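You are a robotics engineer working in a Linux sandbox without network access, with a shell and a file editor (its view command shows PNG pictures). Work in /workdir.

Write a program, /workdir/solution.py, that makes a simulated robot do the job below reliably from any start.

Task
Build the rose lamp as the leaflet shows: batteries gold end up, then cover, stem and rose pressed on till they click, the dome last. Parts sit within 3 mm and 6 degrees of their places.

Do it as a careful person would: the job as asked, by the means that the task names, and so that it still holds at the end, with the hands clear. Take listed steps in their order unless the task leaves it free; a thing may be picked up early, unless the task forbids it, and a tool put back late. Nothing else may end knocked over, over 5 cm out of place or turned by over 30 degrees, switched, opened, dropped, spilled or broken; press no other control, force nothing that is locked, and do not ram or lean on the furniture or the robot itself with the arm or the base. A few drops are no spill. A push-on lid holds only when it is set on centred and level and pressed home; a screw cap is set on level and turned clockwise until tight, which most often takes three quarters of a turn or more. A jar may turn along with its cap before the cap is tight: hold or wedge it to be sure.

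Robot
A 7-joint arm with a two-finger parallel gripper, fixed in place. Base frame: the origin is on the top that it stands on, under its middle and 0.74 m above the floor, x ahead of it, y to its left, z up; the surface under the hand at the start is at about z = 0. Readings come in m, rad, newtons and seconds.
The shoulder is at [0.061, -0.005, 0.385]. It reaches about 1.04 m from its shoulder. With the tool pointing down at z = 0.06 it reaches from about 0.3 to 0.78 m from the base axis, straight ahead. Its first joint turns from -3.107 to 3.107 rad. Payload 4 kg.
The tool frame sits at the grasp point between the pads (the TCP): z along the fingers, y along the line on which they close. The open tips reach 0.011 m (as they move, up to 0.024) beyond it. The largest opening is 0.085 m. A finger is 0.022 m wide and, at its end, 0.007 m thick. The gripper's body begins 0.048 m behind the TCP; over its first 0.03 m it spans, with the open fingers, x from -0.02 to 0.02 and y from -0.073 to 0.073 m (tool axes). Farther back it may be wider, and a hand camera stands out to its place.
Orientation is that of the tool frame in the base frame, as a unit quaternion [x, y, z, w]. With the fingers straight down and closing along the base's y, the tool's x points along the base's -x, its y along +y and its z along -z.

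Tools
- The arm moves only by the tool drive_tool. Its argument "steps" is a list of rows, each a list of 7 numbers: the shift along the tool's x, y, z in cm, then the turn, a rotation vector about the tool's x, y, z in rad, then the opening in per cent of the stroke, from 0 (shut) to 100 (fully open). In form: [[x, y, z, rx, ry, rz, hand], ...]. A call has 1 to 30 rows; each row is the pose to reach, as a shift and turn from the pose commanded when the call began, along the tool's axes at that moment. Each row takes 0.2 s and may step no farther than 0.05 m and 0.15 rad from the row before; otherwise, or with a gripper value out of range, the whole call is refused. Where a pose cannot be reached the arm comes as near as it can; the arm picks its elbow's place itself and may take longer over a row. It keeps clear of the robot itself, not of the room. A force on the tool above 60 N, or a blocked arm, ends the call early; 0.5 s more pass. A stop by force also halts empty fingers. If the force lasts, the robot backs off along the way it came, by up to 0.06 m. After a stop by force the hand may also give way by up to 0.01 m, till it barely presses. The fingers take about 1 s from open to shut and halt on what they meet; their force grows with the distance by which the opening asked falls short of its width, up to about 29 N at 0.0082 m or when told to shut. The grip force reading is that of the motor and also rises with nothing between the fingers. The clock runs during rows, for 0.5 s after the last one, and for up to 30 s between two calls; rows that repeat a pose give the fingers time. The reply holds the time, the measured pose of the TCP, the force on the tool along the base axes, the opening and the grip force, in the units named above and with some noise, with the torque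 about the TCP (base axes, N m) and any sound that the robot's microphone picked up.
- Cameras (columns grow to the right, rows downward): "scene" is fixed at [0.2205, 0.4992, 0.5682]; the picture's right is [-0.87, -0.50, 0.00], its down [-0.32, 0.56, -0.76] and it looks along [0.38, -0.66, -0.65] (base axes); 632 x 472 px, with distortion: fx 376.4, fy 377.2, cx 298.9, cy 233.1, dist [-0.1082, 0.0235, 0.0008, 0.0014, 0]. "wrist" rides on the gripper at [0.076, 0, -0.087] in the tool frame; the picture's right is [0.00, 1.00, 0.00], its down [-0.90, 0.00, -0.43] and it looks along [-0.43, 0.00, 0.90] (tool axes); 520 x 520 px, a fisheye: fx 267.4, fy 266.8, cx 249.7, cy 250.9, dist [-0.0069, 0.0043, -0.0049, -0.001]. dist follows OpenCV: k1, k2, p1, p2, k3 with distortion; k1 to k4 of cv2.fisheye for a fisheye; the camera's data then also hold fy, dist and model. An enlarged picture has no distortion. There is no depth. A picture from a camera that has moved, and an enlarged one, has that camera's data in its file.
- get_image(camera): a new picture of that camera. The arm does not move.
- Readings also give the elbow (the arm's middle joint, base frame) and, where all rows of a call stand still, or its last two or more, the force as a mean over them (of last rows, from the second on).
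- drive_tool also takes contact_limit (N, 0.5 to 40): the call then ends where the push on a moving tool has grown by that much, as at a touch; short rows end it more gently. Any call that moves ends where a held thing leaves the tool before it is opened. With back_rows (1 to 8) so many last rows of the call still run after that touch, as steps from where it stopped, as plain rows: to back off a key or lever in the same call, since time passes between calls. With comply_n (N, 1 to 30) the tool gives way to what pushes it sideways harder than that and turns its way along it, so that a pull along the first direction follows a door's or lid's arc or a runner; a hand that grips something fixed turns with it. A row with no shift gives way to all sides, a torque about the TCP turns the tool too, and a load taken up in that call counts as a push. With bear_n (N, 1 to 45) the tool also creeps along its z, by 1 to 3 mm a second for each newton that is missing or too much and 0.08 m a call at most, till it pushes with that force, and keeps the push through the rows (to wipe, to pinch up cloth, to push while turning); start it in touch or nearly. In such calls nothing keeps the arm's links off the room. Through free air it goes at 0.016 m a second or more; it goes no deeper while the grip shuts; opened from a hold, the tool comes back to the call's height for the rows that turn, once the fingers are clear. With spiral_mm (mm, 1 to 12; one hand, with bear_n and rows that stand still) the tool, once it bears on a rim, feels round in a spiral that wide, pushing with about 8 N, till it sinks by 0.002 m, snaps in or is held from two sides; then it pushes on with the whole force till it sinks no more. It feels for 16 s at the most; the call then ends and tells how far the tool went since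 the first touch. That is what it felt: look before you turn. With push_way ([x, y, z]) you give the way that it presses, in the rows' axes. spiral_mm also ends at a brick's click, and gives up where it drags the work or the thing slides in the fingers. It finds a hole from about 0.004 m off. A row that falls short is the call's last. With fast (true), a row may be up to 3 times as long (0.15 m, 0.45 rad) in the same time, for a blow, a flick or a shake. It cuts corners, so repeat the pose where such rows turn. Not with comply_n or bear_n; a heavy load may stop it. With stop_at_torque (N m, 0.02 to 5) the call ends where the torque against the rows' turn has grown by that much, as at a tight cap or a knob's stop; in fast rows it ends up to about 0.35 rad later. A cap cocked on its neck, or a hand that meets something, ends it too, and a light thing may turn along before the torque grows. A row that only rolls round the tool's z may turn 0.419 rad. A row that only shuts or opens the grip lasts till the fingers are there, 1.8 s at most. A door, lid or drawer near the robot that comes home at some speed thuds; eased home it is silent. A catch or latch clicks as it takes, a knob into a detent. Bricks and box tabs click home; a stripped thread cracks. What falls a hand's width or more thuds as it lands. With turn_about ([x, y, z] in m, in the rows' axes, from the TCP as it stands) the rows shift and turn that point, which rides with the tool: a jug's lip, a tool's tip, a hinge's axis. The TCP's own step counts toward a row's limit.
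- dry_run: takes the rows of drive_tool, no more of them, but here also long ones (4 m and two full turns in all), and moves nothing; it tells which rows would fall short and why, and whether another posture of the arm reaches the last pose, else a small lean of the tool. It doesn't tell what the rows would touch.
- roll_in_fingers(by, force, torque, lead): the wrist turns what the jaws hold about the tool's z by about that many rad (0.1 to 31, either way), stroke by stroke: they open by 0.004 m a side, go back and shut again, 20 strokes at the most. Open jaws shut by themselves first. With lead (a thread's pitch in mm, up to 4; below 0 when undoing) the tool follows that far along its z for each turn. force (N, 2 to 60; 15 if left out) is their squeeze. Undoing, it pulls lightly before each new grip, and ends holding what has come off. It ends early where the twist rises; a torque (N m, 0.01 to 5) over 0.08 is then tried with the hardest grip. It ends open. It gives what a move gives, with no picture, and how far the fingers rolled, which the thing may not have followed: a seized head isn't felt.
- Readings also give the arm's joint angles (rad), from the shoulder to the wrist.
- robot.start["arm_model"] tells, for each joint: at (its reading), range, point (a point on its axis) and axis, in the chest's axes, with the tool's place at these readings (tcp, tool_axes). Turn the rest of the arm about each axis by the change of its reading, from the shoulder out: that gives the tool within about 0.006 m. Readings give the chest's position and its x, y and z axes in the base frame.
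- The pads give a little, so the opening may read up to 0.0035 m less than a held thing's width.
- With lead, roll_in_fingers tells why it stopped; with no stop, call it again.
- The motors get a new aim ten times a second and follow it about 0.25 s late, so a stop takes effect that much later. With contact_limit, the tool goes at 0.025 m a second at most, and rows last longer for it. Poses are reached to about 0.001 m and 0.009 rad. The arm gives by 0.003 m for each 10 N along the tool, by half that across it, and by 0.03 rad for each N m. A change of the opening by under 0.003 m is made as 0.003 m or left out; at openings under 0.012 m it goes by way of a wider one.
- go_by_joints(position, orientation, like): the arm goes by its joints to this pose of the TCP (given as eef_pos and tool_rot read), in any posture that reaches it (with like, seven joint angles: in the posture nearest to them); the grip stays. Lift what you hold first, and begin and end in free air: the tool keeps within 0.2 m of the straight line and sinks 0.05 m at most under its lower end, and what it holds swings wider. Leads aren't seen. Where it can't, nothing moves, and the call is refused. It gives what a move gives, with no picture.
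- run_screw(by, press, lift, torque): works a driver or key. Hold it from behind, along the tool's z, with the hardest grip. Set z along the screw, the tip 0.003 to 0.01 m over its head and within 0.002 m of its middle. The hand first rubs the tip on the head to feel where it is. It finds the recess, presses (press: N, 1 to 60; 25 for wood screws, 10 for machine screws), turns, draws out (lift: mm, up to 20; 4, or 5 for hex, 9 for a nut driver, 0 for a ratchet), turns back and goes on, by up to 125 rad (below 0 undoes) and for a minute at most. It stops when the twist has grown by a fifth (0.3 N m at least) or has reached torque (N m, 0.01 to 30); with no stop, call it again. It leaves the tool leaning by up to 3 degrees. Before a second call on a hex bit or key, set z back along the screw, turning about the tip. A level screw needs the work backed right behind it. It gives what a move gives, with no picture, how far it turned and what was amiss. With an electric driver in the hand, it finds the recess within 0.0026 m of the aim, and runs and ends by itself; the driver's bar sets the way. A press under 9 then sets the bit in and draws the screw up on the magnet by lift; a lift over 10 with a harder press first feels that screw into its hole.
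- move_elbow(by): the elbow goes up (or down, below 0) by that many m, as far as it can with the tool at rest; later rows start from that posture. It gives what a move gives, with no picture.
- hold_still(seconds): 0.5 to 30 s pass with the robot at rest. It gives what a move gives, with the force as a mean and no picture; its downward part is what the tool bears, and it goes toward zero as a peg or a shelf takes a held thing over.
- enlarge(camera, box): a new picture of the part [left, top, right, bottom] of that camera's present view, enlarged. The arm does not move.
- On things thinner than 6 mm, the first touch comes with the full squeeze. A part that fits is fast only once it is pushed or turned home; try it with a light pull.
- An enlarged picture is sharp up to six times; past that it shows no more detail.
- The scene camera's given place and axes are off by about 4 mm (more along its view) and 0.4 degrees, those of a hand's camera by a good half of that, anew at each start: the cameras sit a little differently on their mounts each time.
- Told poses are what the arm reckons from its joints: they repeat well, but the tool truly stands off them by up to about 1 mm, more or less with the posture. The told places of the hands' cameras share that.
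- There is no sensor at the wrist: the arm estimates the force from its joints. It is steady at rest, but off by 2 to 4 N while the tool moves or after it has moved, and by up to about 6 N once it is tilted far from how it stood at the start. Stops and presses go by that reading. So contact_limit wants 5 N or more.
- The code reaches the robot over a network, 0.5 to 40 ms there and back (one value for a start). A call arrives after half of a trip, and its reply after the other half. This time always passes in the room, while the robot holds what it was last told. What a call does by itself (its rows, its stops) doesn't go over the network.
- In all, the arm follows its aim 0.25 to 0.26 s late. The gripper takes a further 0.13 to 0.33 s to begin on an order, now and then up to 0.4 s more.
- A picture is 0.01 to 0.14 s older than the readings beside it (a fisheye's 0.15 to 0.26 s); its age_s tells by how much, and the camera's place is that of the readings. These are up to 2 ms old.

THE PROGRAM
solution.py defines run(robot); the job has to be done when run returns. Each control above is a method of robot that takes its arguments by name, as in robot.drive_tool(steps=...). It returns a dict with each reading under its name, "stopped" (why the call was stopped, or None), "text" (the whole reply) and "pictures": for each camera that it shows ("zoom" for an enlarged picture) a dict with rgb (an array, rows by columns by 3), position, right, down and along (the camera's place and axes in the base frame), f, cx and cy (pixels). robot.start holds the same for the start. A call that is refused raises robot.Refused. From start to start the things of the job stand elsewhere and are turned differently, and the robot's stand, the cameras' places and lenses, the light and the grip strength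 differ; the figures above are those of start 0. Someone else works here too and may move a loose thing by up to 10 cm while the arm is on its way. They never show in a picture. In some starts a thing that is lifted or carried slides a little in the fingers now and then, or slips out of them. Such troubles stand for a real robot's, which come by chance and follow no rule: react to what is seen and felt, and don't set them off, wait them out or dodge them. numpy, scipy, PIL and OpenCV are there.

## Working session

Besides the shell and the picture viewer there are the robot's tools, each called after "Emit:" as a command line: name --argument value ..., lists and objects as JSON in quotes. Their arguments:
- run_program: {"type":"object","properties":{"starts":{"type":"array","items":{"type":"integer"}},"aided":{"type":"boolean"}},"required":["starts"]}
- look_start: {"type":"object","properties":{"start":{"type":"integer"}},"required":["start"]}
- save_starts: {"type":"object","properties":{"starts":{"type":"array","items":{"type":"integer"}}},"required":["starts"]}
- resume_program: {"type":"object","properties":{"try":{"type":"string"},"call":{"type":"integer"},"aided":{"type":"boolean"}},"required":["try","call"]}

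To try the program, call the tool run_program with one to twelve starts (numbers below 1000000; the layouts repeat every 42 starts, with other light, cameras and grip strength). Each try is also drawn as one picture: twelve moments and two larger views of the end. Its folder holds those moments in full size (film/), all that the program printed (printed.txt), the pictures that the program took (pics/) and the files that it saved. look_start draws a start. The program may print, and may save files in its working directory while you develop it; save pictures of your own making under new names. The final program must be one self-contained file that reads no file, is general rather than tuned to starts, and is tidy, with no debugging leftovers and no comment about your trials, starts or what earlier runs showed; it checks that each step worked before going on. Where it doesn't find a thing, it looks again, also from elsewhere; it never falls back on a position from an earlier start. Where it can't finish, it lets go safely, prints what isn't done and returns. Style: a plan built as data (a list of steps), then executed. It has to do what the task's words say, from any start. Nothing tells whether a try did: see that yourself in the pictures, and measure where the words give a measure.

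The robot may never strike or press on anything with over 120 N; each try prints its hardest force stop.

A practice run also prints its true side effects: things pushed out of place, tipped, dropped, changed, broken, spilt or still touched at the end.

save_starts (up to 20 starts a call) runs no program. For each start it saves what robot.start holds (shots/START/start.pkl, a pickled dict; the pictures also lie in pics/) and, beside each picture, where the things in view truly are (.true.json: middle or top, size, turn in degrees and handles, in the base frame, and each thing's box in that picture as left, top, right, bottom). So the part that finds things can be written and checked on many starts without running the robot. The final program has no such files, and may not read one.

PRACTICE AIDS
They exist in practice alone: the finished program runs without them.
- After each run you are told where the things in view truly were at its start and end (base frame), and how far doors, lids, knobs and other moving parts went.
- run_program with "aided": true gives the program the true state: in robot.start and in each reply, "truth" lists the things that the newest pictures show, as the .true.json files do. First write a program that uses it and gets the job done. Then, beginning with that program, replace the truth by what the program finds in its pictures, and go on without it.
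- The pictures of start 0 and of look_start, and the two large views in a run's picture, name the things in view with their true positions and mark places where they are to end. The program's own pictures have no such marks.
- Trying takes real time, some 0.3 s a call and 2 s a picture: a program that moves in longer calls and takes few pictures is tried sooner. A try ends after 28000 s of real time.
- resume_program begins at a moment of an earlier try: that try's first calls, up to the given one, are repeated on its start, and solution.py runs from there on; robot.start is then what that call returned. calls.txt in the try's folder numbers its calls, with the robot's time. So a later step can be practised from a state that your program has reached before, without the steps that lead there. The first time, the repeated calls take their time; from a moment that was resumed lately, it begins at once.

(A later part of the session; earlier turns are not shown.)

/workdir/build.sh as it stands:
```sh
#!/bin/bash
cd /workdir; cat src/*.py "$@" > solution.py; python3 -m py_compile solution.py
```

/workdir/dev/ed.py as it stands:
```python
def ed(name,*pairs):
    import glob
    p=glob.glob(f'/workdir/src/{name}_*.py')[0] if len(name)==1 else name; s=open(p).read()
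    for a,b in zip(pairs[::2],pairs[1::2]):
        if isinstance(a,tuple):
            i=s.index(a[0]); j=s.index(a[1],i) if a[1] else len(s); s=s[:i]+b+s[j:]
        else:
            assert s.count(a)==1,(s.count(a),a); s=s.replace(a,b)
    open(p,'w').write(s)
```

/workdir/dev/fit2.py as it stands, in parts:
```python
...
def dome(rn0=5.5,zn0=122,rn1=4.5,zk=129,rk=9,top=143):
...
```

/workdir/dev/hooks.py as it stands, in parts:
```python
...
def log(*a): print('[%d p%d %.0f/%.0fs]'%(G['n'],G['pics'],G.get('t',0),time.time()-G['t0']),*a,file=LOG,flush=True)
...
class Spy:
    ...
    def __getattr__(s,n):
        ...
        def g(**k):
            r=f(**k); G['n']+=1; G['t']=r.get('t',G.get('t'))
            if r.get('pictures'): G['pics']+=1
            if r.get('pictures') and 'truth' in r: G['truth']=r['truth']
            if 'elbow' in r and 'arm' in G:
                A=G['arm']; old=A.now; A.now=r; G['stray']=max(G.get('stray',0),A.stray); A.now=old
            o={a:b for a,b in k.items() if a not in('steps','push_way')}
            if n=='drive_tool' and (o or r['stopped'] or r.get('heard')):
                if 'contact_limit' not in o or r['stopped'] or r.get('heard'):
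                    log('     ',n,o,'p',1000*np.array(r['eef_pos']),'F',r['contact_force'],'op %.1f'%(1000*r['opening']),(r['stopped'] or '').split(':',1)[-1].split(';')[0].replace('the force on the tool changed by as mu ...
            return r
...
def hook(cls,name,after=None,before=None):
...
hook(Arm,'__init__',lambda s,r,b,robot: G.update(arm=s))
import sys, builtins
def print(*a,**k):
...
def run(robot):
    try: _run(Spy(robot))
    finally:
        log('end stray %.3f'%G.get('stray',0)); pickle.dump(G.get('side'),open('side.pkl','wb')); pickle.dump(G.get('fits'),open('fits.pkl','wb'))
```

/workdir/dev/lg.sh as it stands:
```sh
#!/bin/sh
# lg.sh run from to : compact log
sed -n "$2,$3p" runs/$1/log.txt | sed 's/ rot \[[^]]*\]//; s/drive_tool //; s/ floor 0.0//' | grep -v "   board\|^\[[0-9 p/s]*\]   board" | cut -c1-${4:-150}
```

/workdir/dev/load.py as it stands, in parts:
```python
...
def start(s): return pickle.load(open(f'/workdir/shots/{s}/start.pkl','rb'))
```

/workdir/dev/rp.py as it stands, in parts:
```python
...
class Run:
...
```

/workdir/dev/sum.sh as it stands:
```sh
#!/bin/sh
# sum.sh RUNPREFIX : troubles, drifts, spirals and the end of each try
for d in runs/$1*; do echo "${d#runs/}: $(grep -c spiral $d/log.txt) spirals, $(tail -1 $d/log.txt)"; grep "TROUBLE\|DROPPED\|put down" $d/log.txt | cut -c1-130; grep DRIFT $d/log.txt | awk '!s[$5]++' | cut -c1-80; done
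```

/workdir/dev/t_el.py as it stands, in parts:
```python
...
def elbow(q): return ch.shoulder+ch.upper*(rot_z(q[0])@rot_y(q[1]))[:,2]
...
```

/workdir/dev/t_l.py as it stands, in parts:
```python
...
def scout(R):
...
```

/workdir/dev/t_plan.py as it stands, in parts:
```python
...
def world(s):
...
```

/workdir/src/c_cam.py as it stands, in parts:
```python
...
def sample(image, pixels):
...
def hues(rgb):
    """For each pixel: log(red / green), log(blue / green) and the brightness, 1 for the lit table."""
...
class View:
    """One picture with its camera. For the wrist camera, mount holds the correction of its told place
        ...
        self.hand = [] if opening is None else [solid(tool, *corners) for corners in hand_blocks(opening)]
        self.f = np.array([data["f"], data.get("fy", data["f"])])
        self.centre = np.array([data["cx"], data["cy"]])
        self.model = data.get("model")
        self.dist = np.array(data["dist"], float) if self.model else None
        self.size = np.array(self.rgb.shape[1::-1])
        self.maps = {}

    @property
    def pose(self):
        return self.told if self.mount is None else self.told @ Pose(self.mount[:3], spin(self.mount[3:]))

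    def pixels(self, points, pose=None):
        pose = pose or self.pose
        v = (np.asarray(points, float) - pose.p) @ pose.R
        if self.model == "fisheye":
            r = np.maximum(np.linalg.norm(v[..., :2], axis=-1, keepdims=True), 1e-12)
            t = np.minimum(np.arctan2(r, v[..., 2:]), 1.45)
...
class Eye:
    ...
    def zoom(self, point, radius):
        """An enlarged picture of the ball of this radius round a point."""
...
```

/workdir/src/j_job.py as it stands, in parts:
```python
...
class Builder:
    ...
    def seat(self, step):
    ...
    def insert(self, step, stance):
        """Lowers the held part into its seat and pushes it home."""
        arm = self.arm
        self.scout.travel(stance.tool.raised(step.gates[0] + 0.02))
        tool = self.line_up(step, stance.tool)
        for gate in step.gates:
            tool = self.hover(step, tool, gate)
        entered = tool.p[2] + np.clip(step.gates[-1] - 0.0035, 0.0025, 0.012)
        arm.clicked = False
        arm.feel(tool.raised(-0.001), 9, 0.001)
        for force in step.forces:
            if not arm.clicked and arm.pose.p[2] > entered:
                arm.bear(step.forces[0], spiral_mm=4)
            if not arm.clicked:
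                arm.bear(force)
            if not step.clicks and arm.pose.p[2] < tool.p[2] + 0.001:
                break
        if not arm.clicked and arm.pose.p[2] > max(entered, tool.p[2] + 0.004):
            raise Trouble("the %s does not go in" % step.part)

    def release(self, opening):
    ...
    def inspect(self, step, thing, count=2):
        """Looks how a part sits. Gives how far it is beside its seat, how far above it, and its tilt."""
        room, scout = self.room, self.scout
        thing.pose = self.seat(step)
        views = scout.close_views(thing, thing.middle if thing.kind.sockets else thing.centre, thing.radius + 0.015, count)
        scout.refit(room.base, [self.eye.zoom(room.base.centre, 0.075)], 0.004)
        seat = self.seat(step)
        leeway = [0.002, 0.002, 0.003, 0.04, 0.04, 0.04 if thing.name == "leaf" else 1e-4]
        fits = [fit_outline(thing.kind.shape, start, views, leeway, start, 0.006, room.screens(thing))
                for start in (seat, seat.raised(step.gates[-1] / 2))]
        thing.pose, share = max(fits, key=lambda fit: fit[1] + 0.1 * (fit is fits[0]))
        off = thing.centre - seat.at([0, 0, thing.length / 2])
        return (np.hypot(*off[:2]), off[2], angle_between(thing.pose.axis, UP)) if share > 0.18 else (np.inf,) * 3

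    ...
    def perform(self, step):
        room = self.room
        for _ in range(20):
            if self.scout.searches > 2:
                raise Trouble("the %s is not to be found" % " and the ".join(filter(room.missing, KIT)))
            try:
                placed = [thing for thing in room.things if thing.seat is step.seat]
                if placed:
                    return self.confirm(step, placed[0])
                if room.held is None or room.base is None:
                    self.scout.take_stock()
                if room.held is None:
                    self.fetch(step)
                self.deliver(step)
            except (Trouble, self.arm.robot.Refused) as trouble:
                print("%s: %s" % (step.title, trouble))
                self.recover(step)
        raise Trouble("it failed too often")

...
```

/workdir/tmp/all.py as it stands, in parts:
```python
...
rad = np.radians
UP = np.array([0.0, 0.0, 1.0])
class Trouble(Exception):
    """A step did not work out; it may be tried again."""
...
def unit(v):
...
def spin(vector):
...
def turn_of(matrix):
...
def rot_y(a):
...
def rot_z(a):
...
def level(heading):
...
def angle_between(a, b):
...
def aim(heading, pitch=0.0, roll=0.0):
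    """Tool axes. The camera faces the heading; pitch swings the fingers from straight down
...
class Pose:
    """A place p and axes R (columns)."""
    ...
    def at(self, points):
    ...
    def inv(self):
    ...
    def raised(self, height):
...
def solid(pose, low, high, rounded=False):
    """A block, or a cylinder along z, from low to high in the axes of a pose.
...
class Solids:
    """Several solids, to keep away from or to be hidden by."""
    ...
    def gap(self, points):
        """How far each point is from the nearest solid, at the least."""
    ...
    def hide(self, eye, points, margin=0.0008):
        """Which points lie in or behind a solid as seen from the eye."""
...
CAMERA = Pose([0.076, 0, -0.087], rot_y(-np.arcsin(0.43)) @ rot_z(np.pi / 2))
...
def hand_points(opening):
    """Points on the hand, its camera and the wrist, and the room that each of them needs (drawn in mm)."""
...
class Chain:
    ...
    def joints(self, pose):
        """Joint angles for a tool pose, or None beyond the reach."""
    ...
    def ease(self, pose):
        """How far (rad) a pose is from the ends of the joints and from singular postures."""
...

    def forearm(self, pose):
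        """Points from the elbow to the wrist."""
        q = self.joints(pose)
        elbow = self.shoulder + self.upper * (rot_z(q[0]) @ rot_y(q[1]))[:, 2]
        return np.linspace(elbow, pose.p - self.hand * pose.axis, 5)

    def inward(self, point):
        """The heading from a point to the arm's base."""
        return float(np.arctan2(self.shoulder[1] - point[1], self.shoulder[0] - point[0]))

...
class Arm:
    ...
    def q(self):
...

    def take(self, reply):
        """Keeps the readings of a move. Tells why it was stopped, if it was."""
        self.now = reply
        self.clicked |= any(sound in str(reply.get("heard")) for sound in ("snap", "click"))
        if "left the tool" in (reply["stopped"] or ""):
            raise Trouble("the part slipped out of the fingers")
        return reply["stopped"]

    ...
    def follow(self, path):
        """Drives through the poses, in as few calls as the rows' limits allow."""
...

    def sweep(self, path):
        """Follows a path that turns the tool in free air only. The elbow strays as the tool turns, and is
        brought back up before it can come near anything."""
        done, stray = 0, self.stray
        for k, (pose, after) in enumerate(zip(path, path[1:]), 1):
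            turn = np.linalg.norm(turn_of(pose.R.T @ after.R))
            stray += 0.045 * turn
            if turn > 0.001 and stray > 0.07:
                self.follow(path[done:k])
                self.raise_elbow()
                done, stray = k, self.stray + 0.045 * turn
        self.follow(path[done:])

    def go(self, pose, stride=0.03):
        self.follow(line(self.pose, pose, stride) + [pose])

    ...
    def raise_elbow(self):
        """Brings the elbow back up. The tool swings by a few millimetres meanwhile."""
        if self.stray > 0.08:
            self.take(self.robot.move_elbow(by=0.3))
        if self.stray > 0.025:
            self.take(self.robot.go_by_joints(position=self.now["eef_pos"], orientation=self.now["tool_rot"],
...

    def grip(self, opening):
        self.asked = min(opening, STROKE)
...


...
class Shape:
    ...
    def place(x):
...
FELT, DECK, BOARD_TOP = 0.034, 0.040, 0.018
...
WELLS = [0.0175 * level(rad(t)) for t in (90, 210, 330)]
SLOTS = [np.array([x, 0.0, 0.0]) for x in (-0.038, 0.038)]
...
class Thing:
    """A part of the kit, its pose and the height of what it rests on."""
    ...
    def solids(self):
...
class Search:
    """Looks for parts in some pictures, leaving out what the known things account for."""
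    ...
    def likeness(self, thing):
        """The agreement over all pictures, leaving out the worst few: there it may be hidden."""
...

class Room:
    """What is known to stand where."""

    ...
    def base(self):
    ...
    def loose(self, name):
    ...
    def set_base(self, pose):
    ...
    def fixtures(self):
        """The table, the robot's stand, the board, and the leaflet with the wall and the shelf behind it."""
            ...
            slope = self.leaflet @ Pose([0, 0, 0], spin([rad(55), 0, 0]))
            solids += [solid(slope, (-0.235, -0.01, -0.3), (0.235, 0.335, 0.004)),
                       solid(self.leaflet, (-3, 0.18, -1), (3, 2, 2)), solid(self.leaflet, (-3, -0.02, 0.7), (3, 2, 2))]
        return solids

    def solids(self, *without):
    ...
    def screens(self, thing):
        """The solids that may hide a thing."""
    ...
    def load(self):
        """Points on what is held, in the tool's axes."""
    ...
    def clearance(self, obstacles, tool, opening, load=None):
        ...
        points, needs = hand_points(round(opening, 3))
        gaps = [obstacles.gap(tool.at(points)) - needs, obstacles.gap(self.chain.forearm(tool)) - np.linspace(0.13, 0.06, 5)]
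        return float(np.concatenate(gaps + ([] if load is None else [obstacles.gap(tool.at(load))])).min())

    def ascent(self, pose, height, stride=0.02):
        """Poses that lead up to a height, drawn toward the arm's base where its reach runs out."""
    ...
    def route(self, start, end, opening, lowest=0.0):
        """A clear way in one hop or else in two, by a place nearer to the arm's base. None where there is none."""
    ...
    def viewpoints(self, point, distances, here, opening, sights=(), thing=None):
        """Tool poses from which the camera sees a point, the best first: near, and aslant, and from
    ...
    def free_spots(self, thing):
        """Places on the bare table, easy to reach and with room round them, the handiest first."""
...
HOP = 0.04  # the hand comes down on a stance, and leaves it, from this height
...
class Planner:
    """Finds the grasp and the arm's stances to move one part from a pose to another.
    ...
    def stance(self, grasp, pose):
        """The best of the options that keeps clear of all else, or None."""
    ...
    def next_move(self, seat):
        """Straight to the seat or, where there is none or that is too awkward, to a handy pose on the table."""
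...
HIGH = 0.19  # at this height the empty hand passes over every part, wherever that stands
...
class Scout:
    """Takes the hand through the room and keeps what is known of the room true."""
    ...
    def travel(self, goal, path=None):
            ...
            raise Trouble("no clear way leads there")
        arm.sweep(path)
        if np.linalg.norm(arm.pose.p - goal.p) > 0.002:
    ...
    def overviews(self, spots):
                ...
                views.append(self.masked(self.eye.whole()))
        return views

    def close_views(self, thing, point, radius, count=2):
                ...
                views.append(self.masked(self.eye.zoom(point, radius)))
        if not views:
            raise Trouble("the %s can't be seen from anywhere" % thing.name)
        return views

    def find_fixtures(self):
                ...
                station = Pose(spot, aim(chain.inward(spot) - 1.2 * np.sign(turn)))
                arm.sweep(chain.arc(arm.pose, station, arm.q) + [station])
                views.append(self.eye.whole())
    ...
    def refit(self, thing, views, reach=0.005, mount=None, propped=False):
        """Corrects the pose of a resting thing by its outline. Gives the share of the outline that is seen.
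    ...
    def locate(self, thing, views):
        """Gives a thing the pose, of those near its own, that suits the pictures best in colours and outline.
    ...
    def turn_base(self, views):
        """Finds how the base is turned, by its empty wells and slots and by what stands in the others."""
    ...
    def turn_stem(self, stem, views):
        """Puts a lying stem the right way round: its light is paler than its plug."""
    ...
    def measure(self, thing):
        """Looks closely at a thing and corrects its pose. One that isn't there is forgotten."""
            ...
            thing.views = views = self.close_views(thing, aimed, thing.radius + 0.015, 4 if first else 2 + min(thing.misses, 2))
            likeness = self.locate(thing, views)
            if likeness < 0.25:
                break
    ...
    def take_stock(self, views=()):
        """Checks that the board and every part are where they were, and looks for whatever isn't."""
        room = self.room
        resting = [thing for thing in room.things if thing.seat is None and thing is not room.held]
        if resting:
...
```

```bash
cd /workdir; dev/sum.sh 020 | grep -v "does not go in\|no place"; dev/lg.sh 020_start29 1 20 260; dev/lg.sh 020_start17 1 20 260; n=$(grep -n "STEP push leaf 1" runs/020_start27/log.txt | cut -d: -f1); dev/lg.sh 020_start27 $n $((n+32)) 150; grep "measure base" runs/020_start27/log.txt
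```

```text
020_start11: 1 spirals, [694 p151 1053/926s] end stray 0.098
020_start16: 0 spirals, [656 p135 949/832s] end stray 0.098
020_start17: 0 spirals, [73 p15 116/142s] end stray 0.095
020_start18: 0 spirals, [746 p159 1075/916s] end stray 0.082
020_start19: 2 spirals, [750 p157 1125/975s] end stray 0.106
[436 p93 669/639s]   put down c0.1 lean 10 roll 0 ease 0.75 op 60 [380.9 421.    6. ] [ 0.9 -0.5  0. ]
020_start21: 2 spirals, [756 p155 1139/1011s] end stray 0.132
[400 p84 593/597s]   put down c0.0 lean 5 roll -0 ease 0.80 op 60 [449.1 459.    6. ] [-0.9  0.5  0. ]
[614 p127 934/868s]   put down c0.7 lean 47 roll -1 ease 0.89 op 59 [357.2 430.1  17.5] [-0.9  0.5  0.1]
020_start22: 1 spirals, [824 p166 1228/1153s] end stray 0.135
[359 p76 535/574s] TROUBLE the cover has slid in the fingers
[440 p92 656/713s]   put down c0.2 lean 20 roll -0 ease 0.66 op 28 [419.1 399.    6. ] [-0.9  0.5  0. ]
[357 p75 533/571s]    DRIFT cover [-0.8 -1.2  6.5] -2
[513 p104 781/798s]    DRIFT stem [ 2.  -0.1  3.2] -0
[790 p158 1166/1093s]    DRIFT dome [ 3.3 -2.7  2.3] -1
020_start24: 0 spirals, [714 p150 1084/954s] end stray 0.121
[375 p79 586/595s]   put down c0.1 lean 10 roll 0 ease 0.72 op 28 [640. 162.   6.] [-0. -1.  0.]
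020_start25: 1 spirals, [879 p190 1418/1188s] end stray 0.108
[451 p99 700/631s] TROUBLE the part slipped out of the fingers
[481 p107 740/709s] TROUBLE the stem can't be got at
[513 p114 848/794s] TROUBLE the fingers met something beside the stem
[569 p124 962/894s]   put down c0.1 lean 10 roll -0 ease 0.75 op 60 [471.  330.9   6. ] [-0.5  0.9  0. ]
[384 p86 587/521s]    DRIFT cover [ 0.1 -0.   2.2] -0
020_start26: 0 spirals, [793 p163 1118/943s] end stray 0.123
[443 p90 642/595s] TROUBLE the part slipped out of the fingers
[565 p115 813/714s] TROUBLE the part slipped out of the fingers
[292 p59 437/421s]    DRIFT cover [1.  0.2 4.6] 0
020_start27: 26 spirals, [783 p157 1484/1341s] end stray 0.094
[773 p157 1468/1332s] TROUBLE the leaf has slid in the fingers
[650 p134 1131/1029s]    DRIFT leaf [-1.4 -0.1 -1.9] 0
020_start29: 0 spirals, [51 p12 83/147s] end stray 0.099
[14 p3 17/24s] fixtures [540.8 301.6   0. ] 44.95984726768384 [-100.6 -170.3   -0. ]
[49 p11 73/140s]   measure base True share 0.82 err[ 0.9 -0.   0. ] tilt 0/0 yaw -2/-2.0 [ 0.6 -2.   4.   1.7 -3.   3.1]
[49 p11 73/140s]   found 7 ['base[284 201  20]', 'cover[579 199  36]', 'rose[583 482  20]', 'leaf[605 323  42]', 'leaf[562 280  42]', 'battery[377 467  25]', 'battery[425 344  29]', 'battery[443 427  25]', 'stem[481 298  29]'] missing ['dome']
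[51 p12 83/147s] end stray 0.099
[14 p3 18/15s] fixtures [217.2 546.4  -0. ] 89.99671480336322 [ -81.4 -167.8    0. ]
[72 p15 106/137s]   measure base True share 0.80 err[ 0.1  0.8 -0. ] tilt 0/0 yaw 69/69.0 [0.5 1.1 1.4 1.7 3.5 4.6]
[73 p15 116/142s] end stray 0.095
[461 p96 674/612s] STEP push leaf 1 into its slot
[476 p100 695/627s]   measure leaf True18 share 0.64 err[0.2 1.1 0. ] tilt 0/0 yaw 45/-135.0 
[486 p102 708/636s]   measure leaf True18 share 0.67 err[-0.1  0.9  0. ] tilt 0/0 yaw 45/-135.0 
[486 p102 708/636s]   pick leaf w2 c0.2 lean 20 roll -0 ease 0.80 op 18 to [279.9 151.7  22. ]
[498 p103 727/645s]   picked: last look share 0.63 moved [0. 0. 0.] op 2.0 g 32.1
[498 p103 727/645s]   insert c0.3 lean 20 roll -0 ease 0.28 op 18
[504 p104 736/655s]    hold share 0.57 best 0.57 moved [-0.6  0.4  0. ] err[ 0.3  1.  -0. ] tilt 0/1 yaw -173/8.0
[506 p105 738/657s]    base share 0.80 moved [-0.3 -0.2  0. ] err[0.3 0.4 0. ] tilt 0/0 yaw 8/-112.0
[509 p106 741/660s]    hold share 0.56 best 0.58 moved [-0.6  0.5 -0.3] err[ 0.7  0.3 -0.1] tilt 1/0 yaw -172/8.0
[511 p107 742/663s]    base share 0.84 moved [ 0.1 -0.1  0. ] err[0.3 0.4 0. ] tilt 0/0 yaw 8/-112.0
[513 p107 745/665s]       {'contact_limit': 9} p [278.4 157.1 112.5] F [1.8, -0.6, 2.9] op 2.0  touch 
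[514 p107 762/681s]       {'bear_n': 9, 'spiral_mm': 4} p [279.3 157.3 112.3] F [0.8, 0.9, 10.3] op 2.0  
[515 p107 765/683s]       {'bear_n': 9} p [279.2 157.3 112.3] F [2.0, 1.0, 11.0] op 2.0  
[516 p107 782/699s]       {'bear_n': 9, 'spiral_mm': 4} p [279.7 157.8 112.2] F [-0.1, 0.5, 11.0] op 2.0  
[517 p107 784/701s]       {'bear_n': 12} p [280.1 157.7 112. ] F [0.0, 0.4, 14.0] op 2.0  
[517 p107 784/701s] TROUBLE the leaf does not go in
[519 p107 787/704s]   insert c0.3 lean 19 roll -0 ease 0.27 op 18
[522 p108 790/707s]    hold share 0.60 best 0.69 moved [ 0.4 -0.2  0.3] err[ 0.5  0.3 -0.4] tilt 0/0 yaw -172/8.0
[524 p109 791/710s]    base share 0.81 moved [ 0.1 -0.   0. ] err[0.4 0.3 0. ] tilt 0/0 yaw 8/-112.0
[527 p110 794/714s]    hold share 0.59 best 0.59 moved [-0.4  0.2 -0.3] err[ 1.1 -0.1 -0.4] tilt 0/0 yaw -172/8.0
[529 p111 796/716s]    base share 0.86 moved [-0.   0.2  0. ] err[0.4 0.5 0. ] tilt 0/0 yaw 8/-112.0
[534 p111 802/720s]       {'contact_limit': 9} p [277.8 157.1 112.5] F [1.9, 0.1, 2.7] op 2.0  touch 
[535 p111 819/737s]       {'bear_n': 9, 'spiral_mm': 4} p [278.3 156.7 112.3] F [2.1, -0.5, 11.9] op 2.0  
[536 p111 822/739s]       {'bear_n': 9} p [278.3 156.6 112.3] F [2.2, -0.7, 9.1] op 2.0  
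[537 p111 838/755s]       {'bear_n': 9, 'spiral_mm': 4} p [278.6 156.3 112.1] F [3.0, 1.8, 7.9] op 2.0  
[538 p111 841/758s]       {'bear_n': 12} p [278.5 156.3 112. ] F [2.6, 0.8, 12.0] op 2.0  
[538 p111 841/758s] TROUBLE the leaf does not go in
[540 p111 844/760s]   insert c0.3 lean 19 roll 0 ease 0.27 op 18
[543 p112 846/764s]    hold share 0.59 best 0.69 moved [ 0.5 -0.2  0.3] err[ 0.6  0.7 -0.9] tilt 0/0 yaw -171/9.0
[545 p113 848/766s]    base share 0.79 moved [-0.  -0.2  0. ] err[0.4 0.4 0. ] tilt 0/0 yaw 8/-112.0
[548 p114 851/771s]    hold share 0.53 best 0.59 moved [ 0.8 -0.  -0.1] err[ 0.4  0.8 -1.4] tilt 1/0 yaw -172/8.0
[550 p115 852/773s]    base share 0.85 moved [-0.1 -0.2  0. ] err[0.3 0.2 0. ] tilt 0/0 yaw 9/-112.0
[47 p11 71/136s]   measure base True floor 0.0 share 0.77 err[0.7 0.6 0. ] tilt 0/0 yaw 8/-112.0 [-1.8 -2.1  1.2  9.3 -3.8  0.5]
```

```bash
cd /workdir && python3 dev/pics.py 020_start27 4 330 8-11 && cp tmp/a.png tmp/b.png && python3 dev/pics.py 020_start27 4 330 95 96 105 107 && python3 -c "
import cv2,numpy as np
cv2.imwrite('/workdir/tmp/a.png',np.vstack([cv2.imread('/workdir/tmp/b.png'),cv2.imread('/workdir/tmp/a.png')]))"
```

```text
(no output)
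```

View /workdir/tmp/a.png

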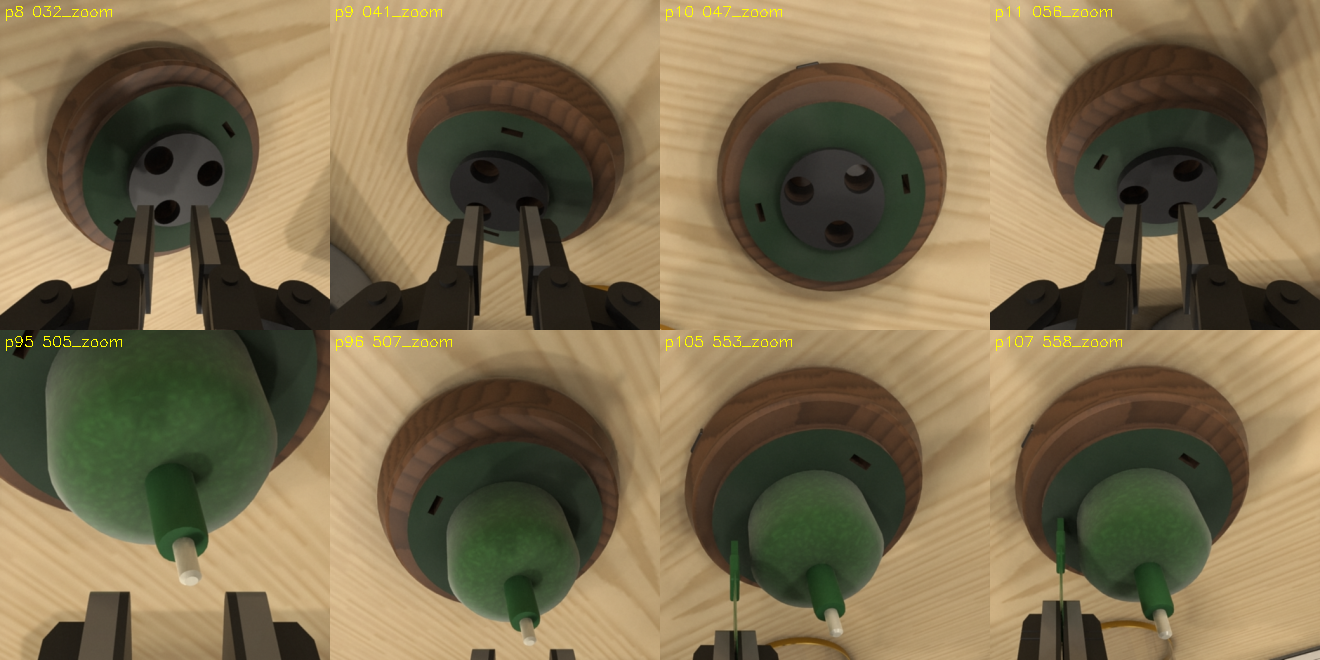

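```bash
cd /workdir && cat > tmp/e.py <<'EOF'
import sys; sys.path.insert(0,'/workdir/dev')
from ed import ed
ed('i',('''    def turn_base(self, views):''','''    def turn_stem('''),
'''    def turn_base(self, views):
        """Finds how the base is turned: by its empty wells and slots, which are darker than what lies
        beside them, and by what stands in the others."""
        room, search = self.room, Search(self.room, views, [])
        fitted = room.fitted()
        covered = any(thing.name == "cover" for thing in fitted)
        shown = [thing for thing in fitted if thing.name == "leaf" or (thing.name == "battery" and not covered)]
        holes = [np.outer([1, 0.96, 1.04, 0.87, 1.13], slot) + FELT * UP for slot in SLOTS]
        if not covered:
            holes += [np.array([rot_z(rad(turn)) @ well for turn in (0, -8, 8, -60, 60)]) + DECK * UP for well in WELLS]
        holes = [hole for hole in holes if all(np.linalg.norm((hole[0] - thing.seat.p)[:2]) > 0.005 for thing in fitted)]
        poses = [Pose(room.base.pose.p, rot_z(yaw)) for yaw in rad(np.arange(0, 360, 2))]
        scores = np.array([sum(search.likeness(Thing(thing.name, pose @ thing.seat)) for thing in shown) for pose in poses])
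        for view, hole in product(views, holes):
            points = np.array([pose.at(hole) for pose in poses])
            hidden = Solids(view.hand + room.screens(room.base)).hide(view.pose.p, points.reshape(-1, 3))
            light = np.log(sample(hues(view.rgb)[2], view.pixels(points)))
            darker = np.clip(light[:, 3:].min(axis=1) - light[:, :3].min(axis=1), 0, 0.7)
            scores = scores + darker * ~hidden.reshape(len(poses), -1).any(axis=1) / len(views)
        room.set_base(poses[np.argmax(sum(np.roll(scores, k) for k in (-2, -1, 0, 1, 2)))])

''')
ed('h','''        steady = [rest for rest in self.thing.kind.rests if not rest.turn]
        for spot, (tilt, foot, _) in product(self.room.free_spots(self.thing), steady):
''','''        for spot, (tilt, foot, turn) in product(self.room.free_spots(self.thing), self.thing.kind.rests):
''','R = rot_z(yaw) @ rot_y(rad(tilt))\n','R = rot_z(yaw) @ rot_y(rad(tilt)) @ rot_z(rad(turn))\n')
ed('f','board.yaw + rad([-6, 0, 6, 174, 180, 186])','board.yaw + np.add.outer([0, np.pi], rad(np.arange(-18, 19, 6))).ravel()')
EOF
python3 tmp/e.py && ./build.sh dev/hooks.py && cd dev && grep -n "def scout" -A12 t_l.py; cat > t_v.py <<'EOF'
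from t_plan import *
for s in (17,29,24):
    r=world(s); ch=r.chain; dome=r.loose('dome')[0]; print(s,'shoulder',r.leaflet.inv().at(ch.shoulder),'dome r',np.linalg.norm((dome.centre-ch.shoulder)[:2]),r.leaflet.inv().at(dome.centre))
    here=Pose(r.board.p+0.22*UP,aim(ch.inward(r.board.p)))
    vs=list(r.viewpoints(dome.centre,(0.075,0.1,0.13,0.17,0.22,0.3),here,0.016,(),dome)); print(len(vs))
    for v in vs[:9]: print('  ',v.p.round(3),np.degrees(angle_between(v.axis,-UP)).round(),bool(r.route(here,v,0.016,HIGH)),r.leaflet.inv().at(ch.forearm(v)[0]).round(3))
EOF
python3 t_v.py
```

```text
2:def scout(R):
3-    s=Scout.__new__(Scout); s.room=R.room(); return s
4-if __name__=='__main__':
5-  ims=[]
6-  for run,mount,cases in (('013_start23',[0.6,-1.6,4,2.1,-4.9,0.1],[('rose',113,(417,400)),('rose',125,None),('rose',142,(456,147)),('rose',157,(479,-110)),('rose',166,None),('rose',183,(507,-75))]),
7-      ('013_start0',[-0.1,-1.3,0.1,5.9,1.9,2.4],[('battery',16,None),('battery',44,None),('battery',56,None),('rose',138,None),('cover',76,None),('leaf',116,None),('stem',87,None),('battery',22,None)])):
8-    R=Run(run); R.mount[:]=np.array(mount)/1000; s=scout(R); F=pickle.load(open(R.d+'/fits.pkl','rb'))
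9-    for n,k,_ in cases:
10-        f=[x for x in F if x[0]==k+1 and x[1]==[n]][-1]
11-        th=Thing(n,Pose(f[4],f[5]),0.018 if (run[-1]=='0' and n!='stem' and k!=22) else 0.0); s.room.things=[th]; vs=[R.view(k),R.view(k+1)]; c=th.centre; t0=time.time()
12-        l=s.locate(th,vs); sh=s.refit(th,vs)
13-        print(n,k,'like %.2f share %.2f was %.2f'%(l,sh,f[6]),'moved',np.round(1000*(th.centre-c),1),'tilt %.0f'%np.degrees(angle_between(th.pose.axis,UP)),'%.1fs'%(time.time()-t0))
14-        ims+=[over(th.kind.shape,th.pose,v,s.room.screens(th)) for v in vs]
17 shoulder [ 0.445  -0.3271  0.3849] dome r 0.24114230238595633 [ 0.315  -0.124   0.0715]
0
29 shoulder [ 0.4526 -0.2948  0.3849] dome r 0.2856603052578359 [ 0.3191 -0.0423  0.0715]
0
24 shoulder [ 0.4851 -0.3371  0.3847] dome r 0.30134435451821556 [ 0.303  -0.097   0.0715]
52
   [ 0.242 -0.24   0.202] 0.0 True [ 0.4   -0.225  0.781]
   [ 0.242 -0.24   0.202] 0.0 True [ 0.4   -0.225  0.781]
   [ 0.242 -0.24   0.202] 0.0 True [ 0.4   -0.225  0.781]
   [ 0.242 -0.24   0.202] 0.0 True [ 0.4   -0.225  0.781]
   [ 0.242 -0.24   0.202] 0.0 True [ 0.4   -0.225  0.781]
   [ 0.242 -0.24   0.202] 0.0 True [ 0.4   -0.225  0.781]
   [ 0.242 -0.24   0.202] 0.0 True [ 0.4   -0.225  0.781]
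   [ 0.242 -0.24   0.202] 0.0 True [ 0.4   -0.225  0.781]
   [ 0.242 -0.24   0.202] 0.0 True [ 0.4   -0.225  0.781]
```

```bash
cd /workdir/dev && cat > t_v.py <<'EOF'
from t_plan import *
for s in (17,29):
    r=world(s); ch=r.chain; dome=r.loose('dome')[0]; inward=ch.inward(dome.centre); ob=Solids(r.solids())
    print(np.round(ch.low,2),np.round(ch.high,2))
    for d,lean in product((0.1,0.13,0.22),(0,0.35,-0.35,-0.7)):
        R=rot_z(inward)@rot_y(lean)@aim(0); T=Pose(dome.centre-d*R[:,2],R); q=ch.joints(T); p,n=hand_points(0.016)
        print(s,d,lean,'ease %.2f'%ch.ease(T),q.round(2),'hand %.3f'%(ob.gap(T.at(p))-n).min(),'fore',ob.gap(ch.forearm(T)).round(3))
EOF
python3 t_v.py
```

```text
[-3.05 -2.2  -3.05  0.03 -3.05 -2.04 -3.05] [3.05 2.2  3.05 2.53 3.05 2.04 3.05]
17 0.1 0 ease 0.05 [ 0.57  0.35  0.    2.48 -0.    0.31  0.  ] hand 0.004 fore [0.185 0.165 0.145 0.144 0.171]
17 0.1 0.35 ease -0.94 [ 0.57  0.5   0.    2.97  3.14  0.68 -3.14] hand -0.018 fore [0.136 0.158 0.155 0.081 0.031]
17 0.1 -0.35 ease 0.47 [ 0.57  0.59  0.    2.06 -0.    0.84  0.  ] hand 0.008 fore [0.109 0.078 0.105 0.174 0.186]
17 0.1 -0.7 ease 0.75 [ 0.57  0.9   0.    1.65 -0.    1.29  0.  ] hand 0.005 fore [0.054 0.119 0.155 0.119 0.082]
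17 0.13 0 ease 0.09 [ 0.57  0.25  0.    2.44 -0.    0.46  0.  ] hand 0.034 fore [0.221 0.192 0.162 0.133 0.171]
17 0.13 0.35 ease -0.94 [ 0.57  0.19  0.    2.92  3.14  0.31 -3.14] hand -0.017 fore [0.242 0.239 0.191 0.113 0.034]
17 0.13 -0.35 ease 0.52 [ 0.57  0.54  0.    2.01 -0.    0.94  0.  ] hand 0.028 fore [0.124 0.088 0.085 0.15  0.177]
17 0.13 -0.7 ease 0.66 [ 0.57  0.88  0.    1.57 -0.    1.38  0.  ] hand -0.012 fore [0.049 0.109 0.149 0.107 0.066]
17 0.22 0 ease 0.21 [ 0.57  0.01  0.    2.27 -0.    0.86  0.  ] hand 0.046 fore [0.305 0.255 0.205 0.154 0.104]
17 0.22 0.35 ease -0.70 [ 0.57 -0.47  0.    2.69  0.    0.57  0.  ] hand -0.007 fore [0.311 0.263 0.215 0.167 0.119]
17 0.22 -0.35 ease 0.72 [ 0.57  0.44  0.    1.81 -0.    1.24  0.  ] hand 0.059 fore [0.157 0.106 0.054 0.082 0.131]
17 0.22 -0.7 ease 0.37 [ 0.57  0.88  0.    1.3  -0.    1.67  0.  ] hand -0.061 fore [0.045 0.09  0.126 0.071 0.017]
[-3.05 -2.2  -3.05  0.03 -3.05 -2.04 -3.05] [3.05 2.2  3.05 2.53 3.05 2.04 3.05]
29 0.1 0 ease 0.19 [-0.3   0.41  0.    2.35 -0.    0.39  0.  ] hand 0.004 fore [0.128 0.102 0.075 0.146 0.208]
29 0.1 0.35 ease -0.94 [-0.3   0.42  0.    2.81 -3.14  0.43 -3.14] hand 0.008 fore [0.124 0.129 0.135 0.085 0.072]
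29 0.1 -0.35 ease 0.62 [-0.3   0.65  0.    1.92 -0.    0.93  0.  ] hand 0.008 fore [0.05  0.046 0.112 0.136 0.098]
29 0.1 -0.7 ease 0.64 [-0.3   0.97  0.    1.47 -0.    1.4   0.  ] hand -0.089 fore [ 0.076  0.124  0.079  0.034 -0.011]
29 0.13 0 ease 0.22 [-0.3   0.32  0.    2.31 -0.    0.51  0.  ] hand 0.034 fore [0.159 0.125 0.091 0.121 0.189]
29 0.13 0.35 ease -0.94 [-0.3   0.22  0.    2.78 -3.14  0.21 -3.14] hand 0.015 fore [0.194 0.184 0.175 0.112 0.062]
29 0.13 -0.35 ease 0.67 [-0.3   0.61  0.    1.86  0.    1.02  0.  ] hand 0.018 fore [0.062 0.031 0.093 0.132 0.089]
29 0.13 -0.7 ease 0.55 [-0.3   0.96  0.    1.39 -0.    1.5   0.  ] hand -0.106 fore [ 0.073  0.121  0.071  0.022 -0.028]
29 0.22 0 ease 0.37 [-0.3   0.11  0.    2.16 -0.    0.87  0.  ] hand 0.041 fore [0.235 0.182 0.129 0.075 0.099]
29 0.22 0.35 ease -0.48 [-0.3  -0.29  0.    2.63 -0.    0.45  0.  ] hand 0.014 fore [0.338 0.283 0.228 0.174 0.119]
29 0.22 -0.35 ease 0.73 [-0.3   0.52  0.    1.66  0.    1.31  0.  ] hand -0.009 fore [0.089 0.032 0.041 0.086 0.062]
29 0.22 -0.7 ease 0.25 [-0.3   0.97  0.    1.08  0.    1.79  0.  ] hand -0.157 fore [ 0.078  0.106  0.044 -0.018 -0.079]
```

```bash
cd /workdir/dev && cat > shelf2.py <<'EOF'
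from t_plan import *
ims=[]
for s in (3,4,10,29,17,24,7,13):
    r=world(s); v=View(start(s)['pictures']['scene']); im=v.rgb.copy()
    for (y,z),c in (((-0.02,0.70),(255,0,0)),((-0.02,0.74),(0,255,0)),((0.18,0.70),(0,0,255)),((0.18,0.0),(255,0,255))):
        P=r.leaflet.at([[x,y,z] for x in np.arange(-0.9,0.9,0.03)]); P=P[(P-v.pose.p)@v.pose.axis>0.5*np.linalg.norm(P-v.pose.p,axis=1)]
        for p in v.pixels(P): cv2.circle(im,(int(p[0]),int(p[1])),2,c,-1)
    cv2.putText(im,str(s),(5,460),0,1,(255,255,0),2); ims.append(cv2.resize(im,(420,314),interpolation=cv2.INTER_AREA))
ims.append(ims[0]*0)
cv2.imwrite('/workdir/tmp/a.png',np.vstack([np.hstack(ims[i:i+3]) for i in (0,3,6)])[:,:,::-1])
EOF
python3 shelf2.py
```

```text
(no output)
```

View /workdir/tmp/a.png

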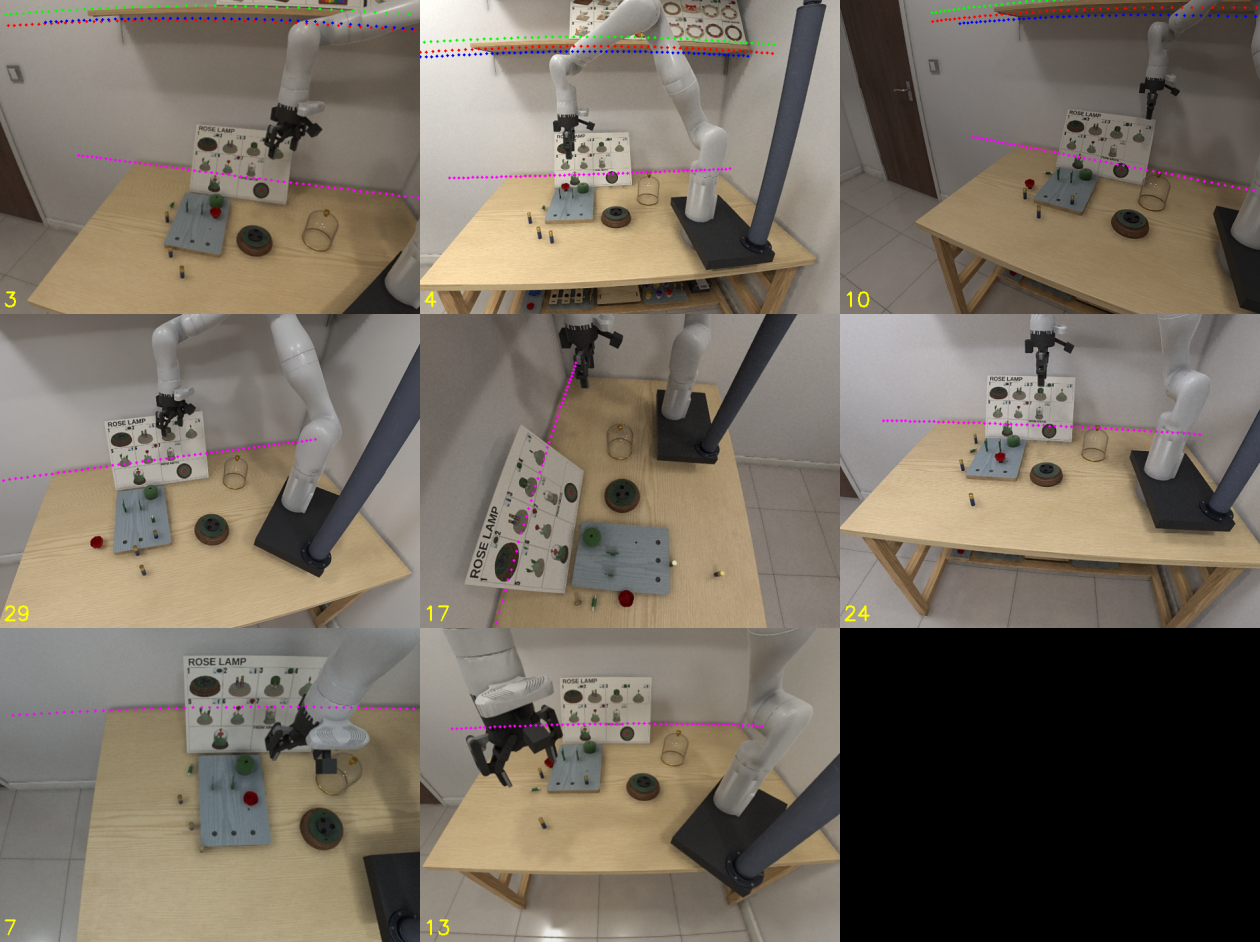

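```bash
cd /workdir && cat > tmp/e.py <<'EOF'
import sys; sys.path.insert(0,'/workdir/dev')
from ed import ed
ed('b',
('''    def forearm(self, pose):''','''    def inward('''),
'''    def elbow(self, q):
        return self.shoulder + self.upper * (rot_z(q[0]) @ rot_y(q[1]))[:, 2]

    def forearm(self, pose):
        """Points from the elbow to the wrist."""
        return np.linspace(self.elbow(self.joints(pose)), pose.p - self.hand * pose.axis, 9)

    def stray(self, q):
        """How far the elbow is from its highest place."""
        upright = self.joints(self.pose(q))
        return 0.0 if upright is None else np.linalg.norm(self.elbow(q) - self.elbow(upright))

    def nearest(self, q, pose):
        """The joint angles in which the arm, moving them as little as it can, gets from q to a pose nearby."""
        def towards(other):
            return np.concatenate([other.p - now.p, turn_of(other.R @ now.R.T)])

        now = self.pose(q)
        slope = np.column_stack([towards(self.pose(q + 1e-5 * e)) / 1e-5 for e in np.eye(7)])
        return q + np.linalg.pinv(slope, 0.01) @ towards(pose)

''',
('''    @property
    def stray(self):''','''    def take('''),'',
('''    def sweep(self, path):''','''    def go(self'''),
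'''    def sweep(self, path, leeway):
        """Follows a path that turns the tool in free air only. The elbow strays as the tool turns, and is
        brought back up before it has strayed farther than the leeway."""
        q, done = self.q, 0
        for k, (pose, after) in enumerate(zip(path, path[1:]), 1):
            q = self.chain.nearest(self.chain.nearest(q, pose), after)
            if self.chain.stray(q) > leeway and not np.allclose(pose.R, after.R, atol=1e-3):
                self.follow(path[done:k])
                self.raise_elbow()
                q, done = self.q, k
        self.follow(path[done:])

''',
('''        if self.stray > 0.08:''','''    def grip(self'''),
'''        if self.chain.stray(self.q) > 0.08:
            self.take(self.robot.move_elbow(by=0.3))
        upright = self.chain.joints(self.pose)
        if upright is not None and self.chain.stray(self.q) > 0.012:
            self.take(self.robot.go_by_joints(position=self.now["eef_pos"], orientation=self.now["tool_rot"],
                                              like=[float(x) for x in upright]))

''')
ed('g','np.linspace(0.13, 0.06, 5)','np.linspace(0.085, 0.055, 9)',
'''            solids += [solid(slope, (-0.235, -0.01, -0.3), (0.235, 0.335, 0.004)),
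                       solid(self.leaflet, (-3, 0.18, -1), (3, 2, 2)), solid(self.leaflet, (-3, -0.02, 0.7), (3, 2, 2))]
''','''            shelf = np.vstack([solid(self.leaflet @ Pose(SHELF, spin([turn, 0, 0])), (-3, 0, -3), (3, 3, 3))
                               for turn in rad([0, 45, 90])])[[0, 1, 4, 7]]
            solids += [solid(slope, (-0.235, -0.01, -0.3), (0.235, 0.335, 0.004)),
                       solid(self.leaflet, (-3, 0.18, -1), (3, 2, 2)), shelf]
''',
'''class Room:''','''SHELF = np.array([0.0, -0.02, 0.7])  # its lower front edge, in the leaflet's axes


class Room:''',
'''    def ascent(self''','''    def leeway(self, path):
        """How far the elbow may stray along a path without coming near the shelf."""
        elbows = [self.chain.elbow(q) for q in map(self.chain.joints, path) if q is not None]
        gap = SHELF[1] - max((self.leaflet.inv().at(elbow)[1] for elbow in elbows), default=0)
        return np.clip(gap - 0.1, 0.025, 0.07)

    def ascent(self''')
ed('i','arm.sweep(path)','arm.sweep(path, self.room.leeway(path))','+ [station])','+ [station], 0.04)',
'''        if not views:
            raise Trouble("the %s can't be seen from anywhere" % thing.name)
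        return views
''','''        return views
''',
'''            likeness = self.locate(thing, views)
''','''            likeness = self.locate(thing, views) if views else 0.0
''',
'''        resting = [thing for''','''        resting = [thing for''')
ed('j','''        scout.refit(room.base, [self.eye.zoom(room.base.centre, 0.075)], 0.004)
''','''        if not views:
            raise Trouble("the %s can't be seen from anywhere" % thing.name)
        scout.refit(room.base, [self.eye.zoom(room.base.centre, 0.075)], 0.004)
''',
'''            raise Trouble("the %s does not go in" % step.part)
''','''            self.room.base.views = []
            raise Trouble("the %s does not go in" % step.part)
''',
'''                if room.held is None or room.base is None:
                    self.scout.take_stock()
''','''                if room.base and not room.base.views:
                    self.scout.measure(room.base)
                if room.held is None or room.base is None:
                    self.scout.take_stock()
''')
ed('/workdir/dev/hooks.py',"A=G['arm']; old=A.now; A.now=r; G['stray']=max(G.get('stray',0),A.stray); A.now=old",
"ch=G['arm'].chain; q=np.array(r['joint angles']); G['stray']=max(G.get('stray',0),ch.stray(q)*(G['n']>12)); R=G['room']\n                if R.leaflet: G['gap']=min(G.get('gap',1),Solids(R.fixtures()[-1:]).gap(np.linspace(ch.elbow(q),ch.pose(q).p-ch.hand*ch.pose(q).axis,9)).min())",
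"import sys, builtins","hook(Room,'__init__',lambda s,r,b,c: G.update(room=s))\nimport sys, builtins","%G.get('stray',0));","%G.get('stray',0),'shelf %.3f'%G.get('gap',0));")
EOF
python3 tmp/e.py && ./build.sh dev/hooks.py && cd dev && cat > t_v.py <<'EOF'
from t_plan import *
from multiprocessing import Pool
def test(a):
    s,seed=a; out=[]
    try: r=world(s)
    except Exception: return ''
    ch=r.chain
    if not r.loose('dome') or not r.base: return '%d no dome'%s
    dome=r.loose('dome')[0]; rng=np.random.default_rng(seed*100+s)
    if seed:
        for _ in range(200):
            p=dome.pose.p+rng.uniform(0.04,0.1)*level(rng.uniform(0,6.3))
            if Solids(r.solids(dome)[1:]).gap(np.array([p+0.01*UP,p+0.1*UP])).min()>0.06: dome.pose=Pose(p); break
    here=Pose(r.board.p+0.22*UP,aim(ch.inward(r.board.p)))
    tag='%d/%d r %.2f y %.2f x %.2f'%(s,seed,np.linalg.norm((dome.centre-ch.shoulder)[:2]),*r.leaflet.inv().at(dome.centre)[1::-1])
    sights=[]
    for k in range(2):
        for v,_ in zip(r.viewpoints(dome.centre,(0.075,0.1,0.13,0.17,0.22,0.3),here,0.016,sights,dome),range(8)):
            if r.route(here,v,0.016,HIGH*(k==0)): here=v; sights.append(unit(dome.centre-v.at(CAMERA.p))); break
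        else: return tag+' NO VIEW'
    seat=r.base.pose@Pose(0.027*UP); m=Planner(r,dome).next_move(seat)
    if m is None: return tag+' NO MOVE'
    if not r.route(here,m.stance.tool.raised(HOP),0.016): return tag+' NO WAY TO'
    r.held,r.grasp=dome,m.grasp; m2=Planner(r,dome,slack=0.002).next_move(seat)
    if not r.route(m.stance.tool.raised(HOP),m2.stance.tool.raised(0.128),0.02): return tag+' NO WAY FROM'
    return '' if m.end is seat else tag+' via rest'
with Pool(8) as p: print('\n'.join(x for x in p.map(test,[(s,k) for k in range(5) for s in range(31)]) if x))
EOF
nproc; time python3 t_v.py
```

```text
2
17/0 r 0.24 y -0.12 x 0.32 NO VIEW
24/1 r 0.38 y 0.00 x 0.30 NO VIEW
15/2 r 0.41 y 0.01 x 0.30 NO VIEW
11/3 r 0.25 y -0.10 x 0.35 NO VIEW
17/3 r 0.24 y -0.09 x 0.41 NO VIEW
20/3 r 0.39 y -0.01 x 0.39 NO WAY TO
29/4 r 0.36 y 0.04 x 0.31 NO VIEW
real	0m42.176s
user	1m22.122s
sys	0m0.707s
```

```bash
cd /workdir && cat > tmp/e.py <<'EOF'
import sys; sys.path.insert(0,'/workdir/dev')
from ed import ed
ed('g',('''        """The room to spare round the hand and the forearm''','''    def leeway('''),
'''        """The room to spare round the hand and round a load, given as points in the tool's axes.
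        It is below 0 where the arm doesn't reach or the forearm has no room."""
        if self.chain.joints(tool) is None or any(obstacles.gap(self.chain.forearm(tool)) < np.linspace(0.09, 0.06, 9)):
            return -1.0
        points, needs = hand_points(round(opening, 3))
        gap = np.min(obstacles.gap(tool.at(points)) - needs)
        return gap if load is None else min(gap, obstacles.gap(tool.at(load)).min())

''',
'''        for distance, lean, turn in product(distances, (0, 0.35, 0.7, -0.35), np.arange(-2.4, 2.5, 0.4)):
            R = rot_z(inward) @ rot_y(lean) @ aim(turn)
''','''        leans = [(0, lean, 0) for lean in (0, 0.35, 0.7, -0.17, -0.35)] + list(product((-0.3, 0.3), (0, -0.25), [0]))
        for distance, lean, turn in product(distances, leans, np.arange(-2.4, 2.5, 0.4)):
            R = rot_z(inward) @ spin(lean) @ aim(turn)
''',
'if ease > 0.25:','if ease > 0.15:',
'''cost = (8 * distance + 0.5 * abs(lean) + max(0, 0.5 - ease) + 2 * max(0, 0.4 - angle_between(sight, -UP))
''','''cost = (8 * distance + 0.5 * abs(lean[1]) + 2 * abs(lean[0]) + max(0, 0.5 - ease)
                        + 2 * max(0, 0.4 - angle_between(sight, -UP))
''')
EOF
python3 tmp/e.py && ./build.sh dev/hooks.py && cd dev && sed -i 's/Pool(8)/Pool(2)/; s/range(5) for s/range(8) for s/' t_v.py && time python3 t_v.py; cat > t_yaw.py <<'EOF'
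from rp import *
for d in sorted(glob.glob('/workdir/runs/0[12][60]*')):
    L=open(d+'/log.txt').read(); m=re.search(r' p(\d+) [^\n]*measure base True[^\n]*yaw (-?\d+)/(-?[\d.]+)',L)
    if not m: continue
    k,true=int(m[1]),float(m[3]); R=Run(d.split('/')[-1]); F=pickle.load(open(d+'/fits.pkl','rb')); f=[x for x in F if x[0]==k and x[1]==['base']][0]
    s=Scout.__new__(Scout); s.room=R.room(); b=Thing('base',Pose(f[4],f[5])); s.room.things=[b]; out=''
    for ks in ((3,2,1,0),(3,2),(1,0),(2,1),(3,),(2,),(1,),(0,)):
        s.turn_base([R.view(k-j) for j in ks]); out+=' %4.0f'%((np.degrees(b.pose.yaw)-true+180)%360-180)
    print(d[-11:],out)
EOF
python3 t_yaw.py
```

```text
real	2m34.225s
user	4m58.607s
sys	0m1.051s
Traceback (most recent call last):
  File "/workdir/dev/t_yaw.py", line 3, in <module>
    L=open(d+'/log.txt').read(); m=re.search(r' p(\d+) [^\n]*measure base True[^\n]*yaw (-?\d+)/(-?[\d.]+)',L)
      ~~~~^^^^^^^^^^^^^^
FileNotFoundError: [Errno 2] No such file or directory: '/workdir/runs/010_start0/log.txt'
```

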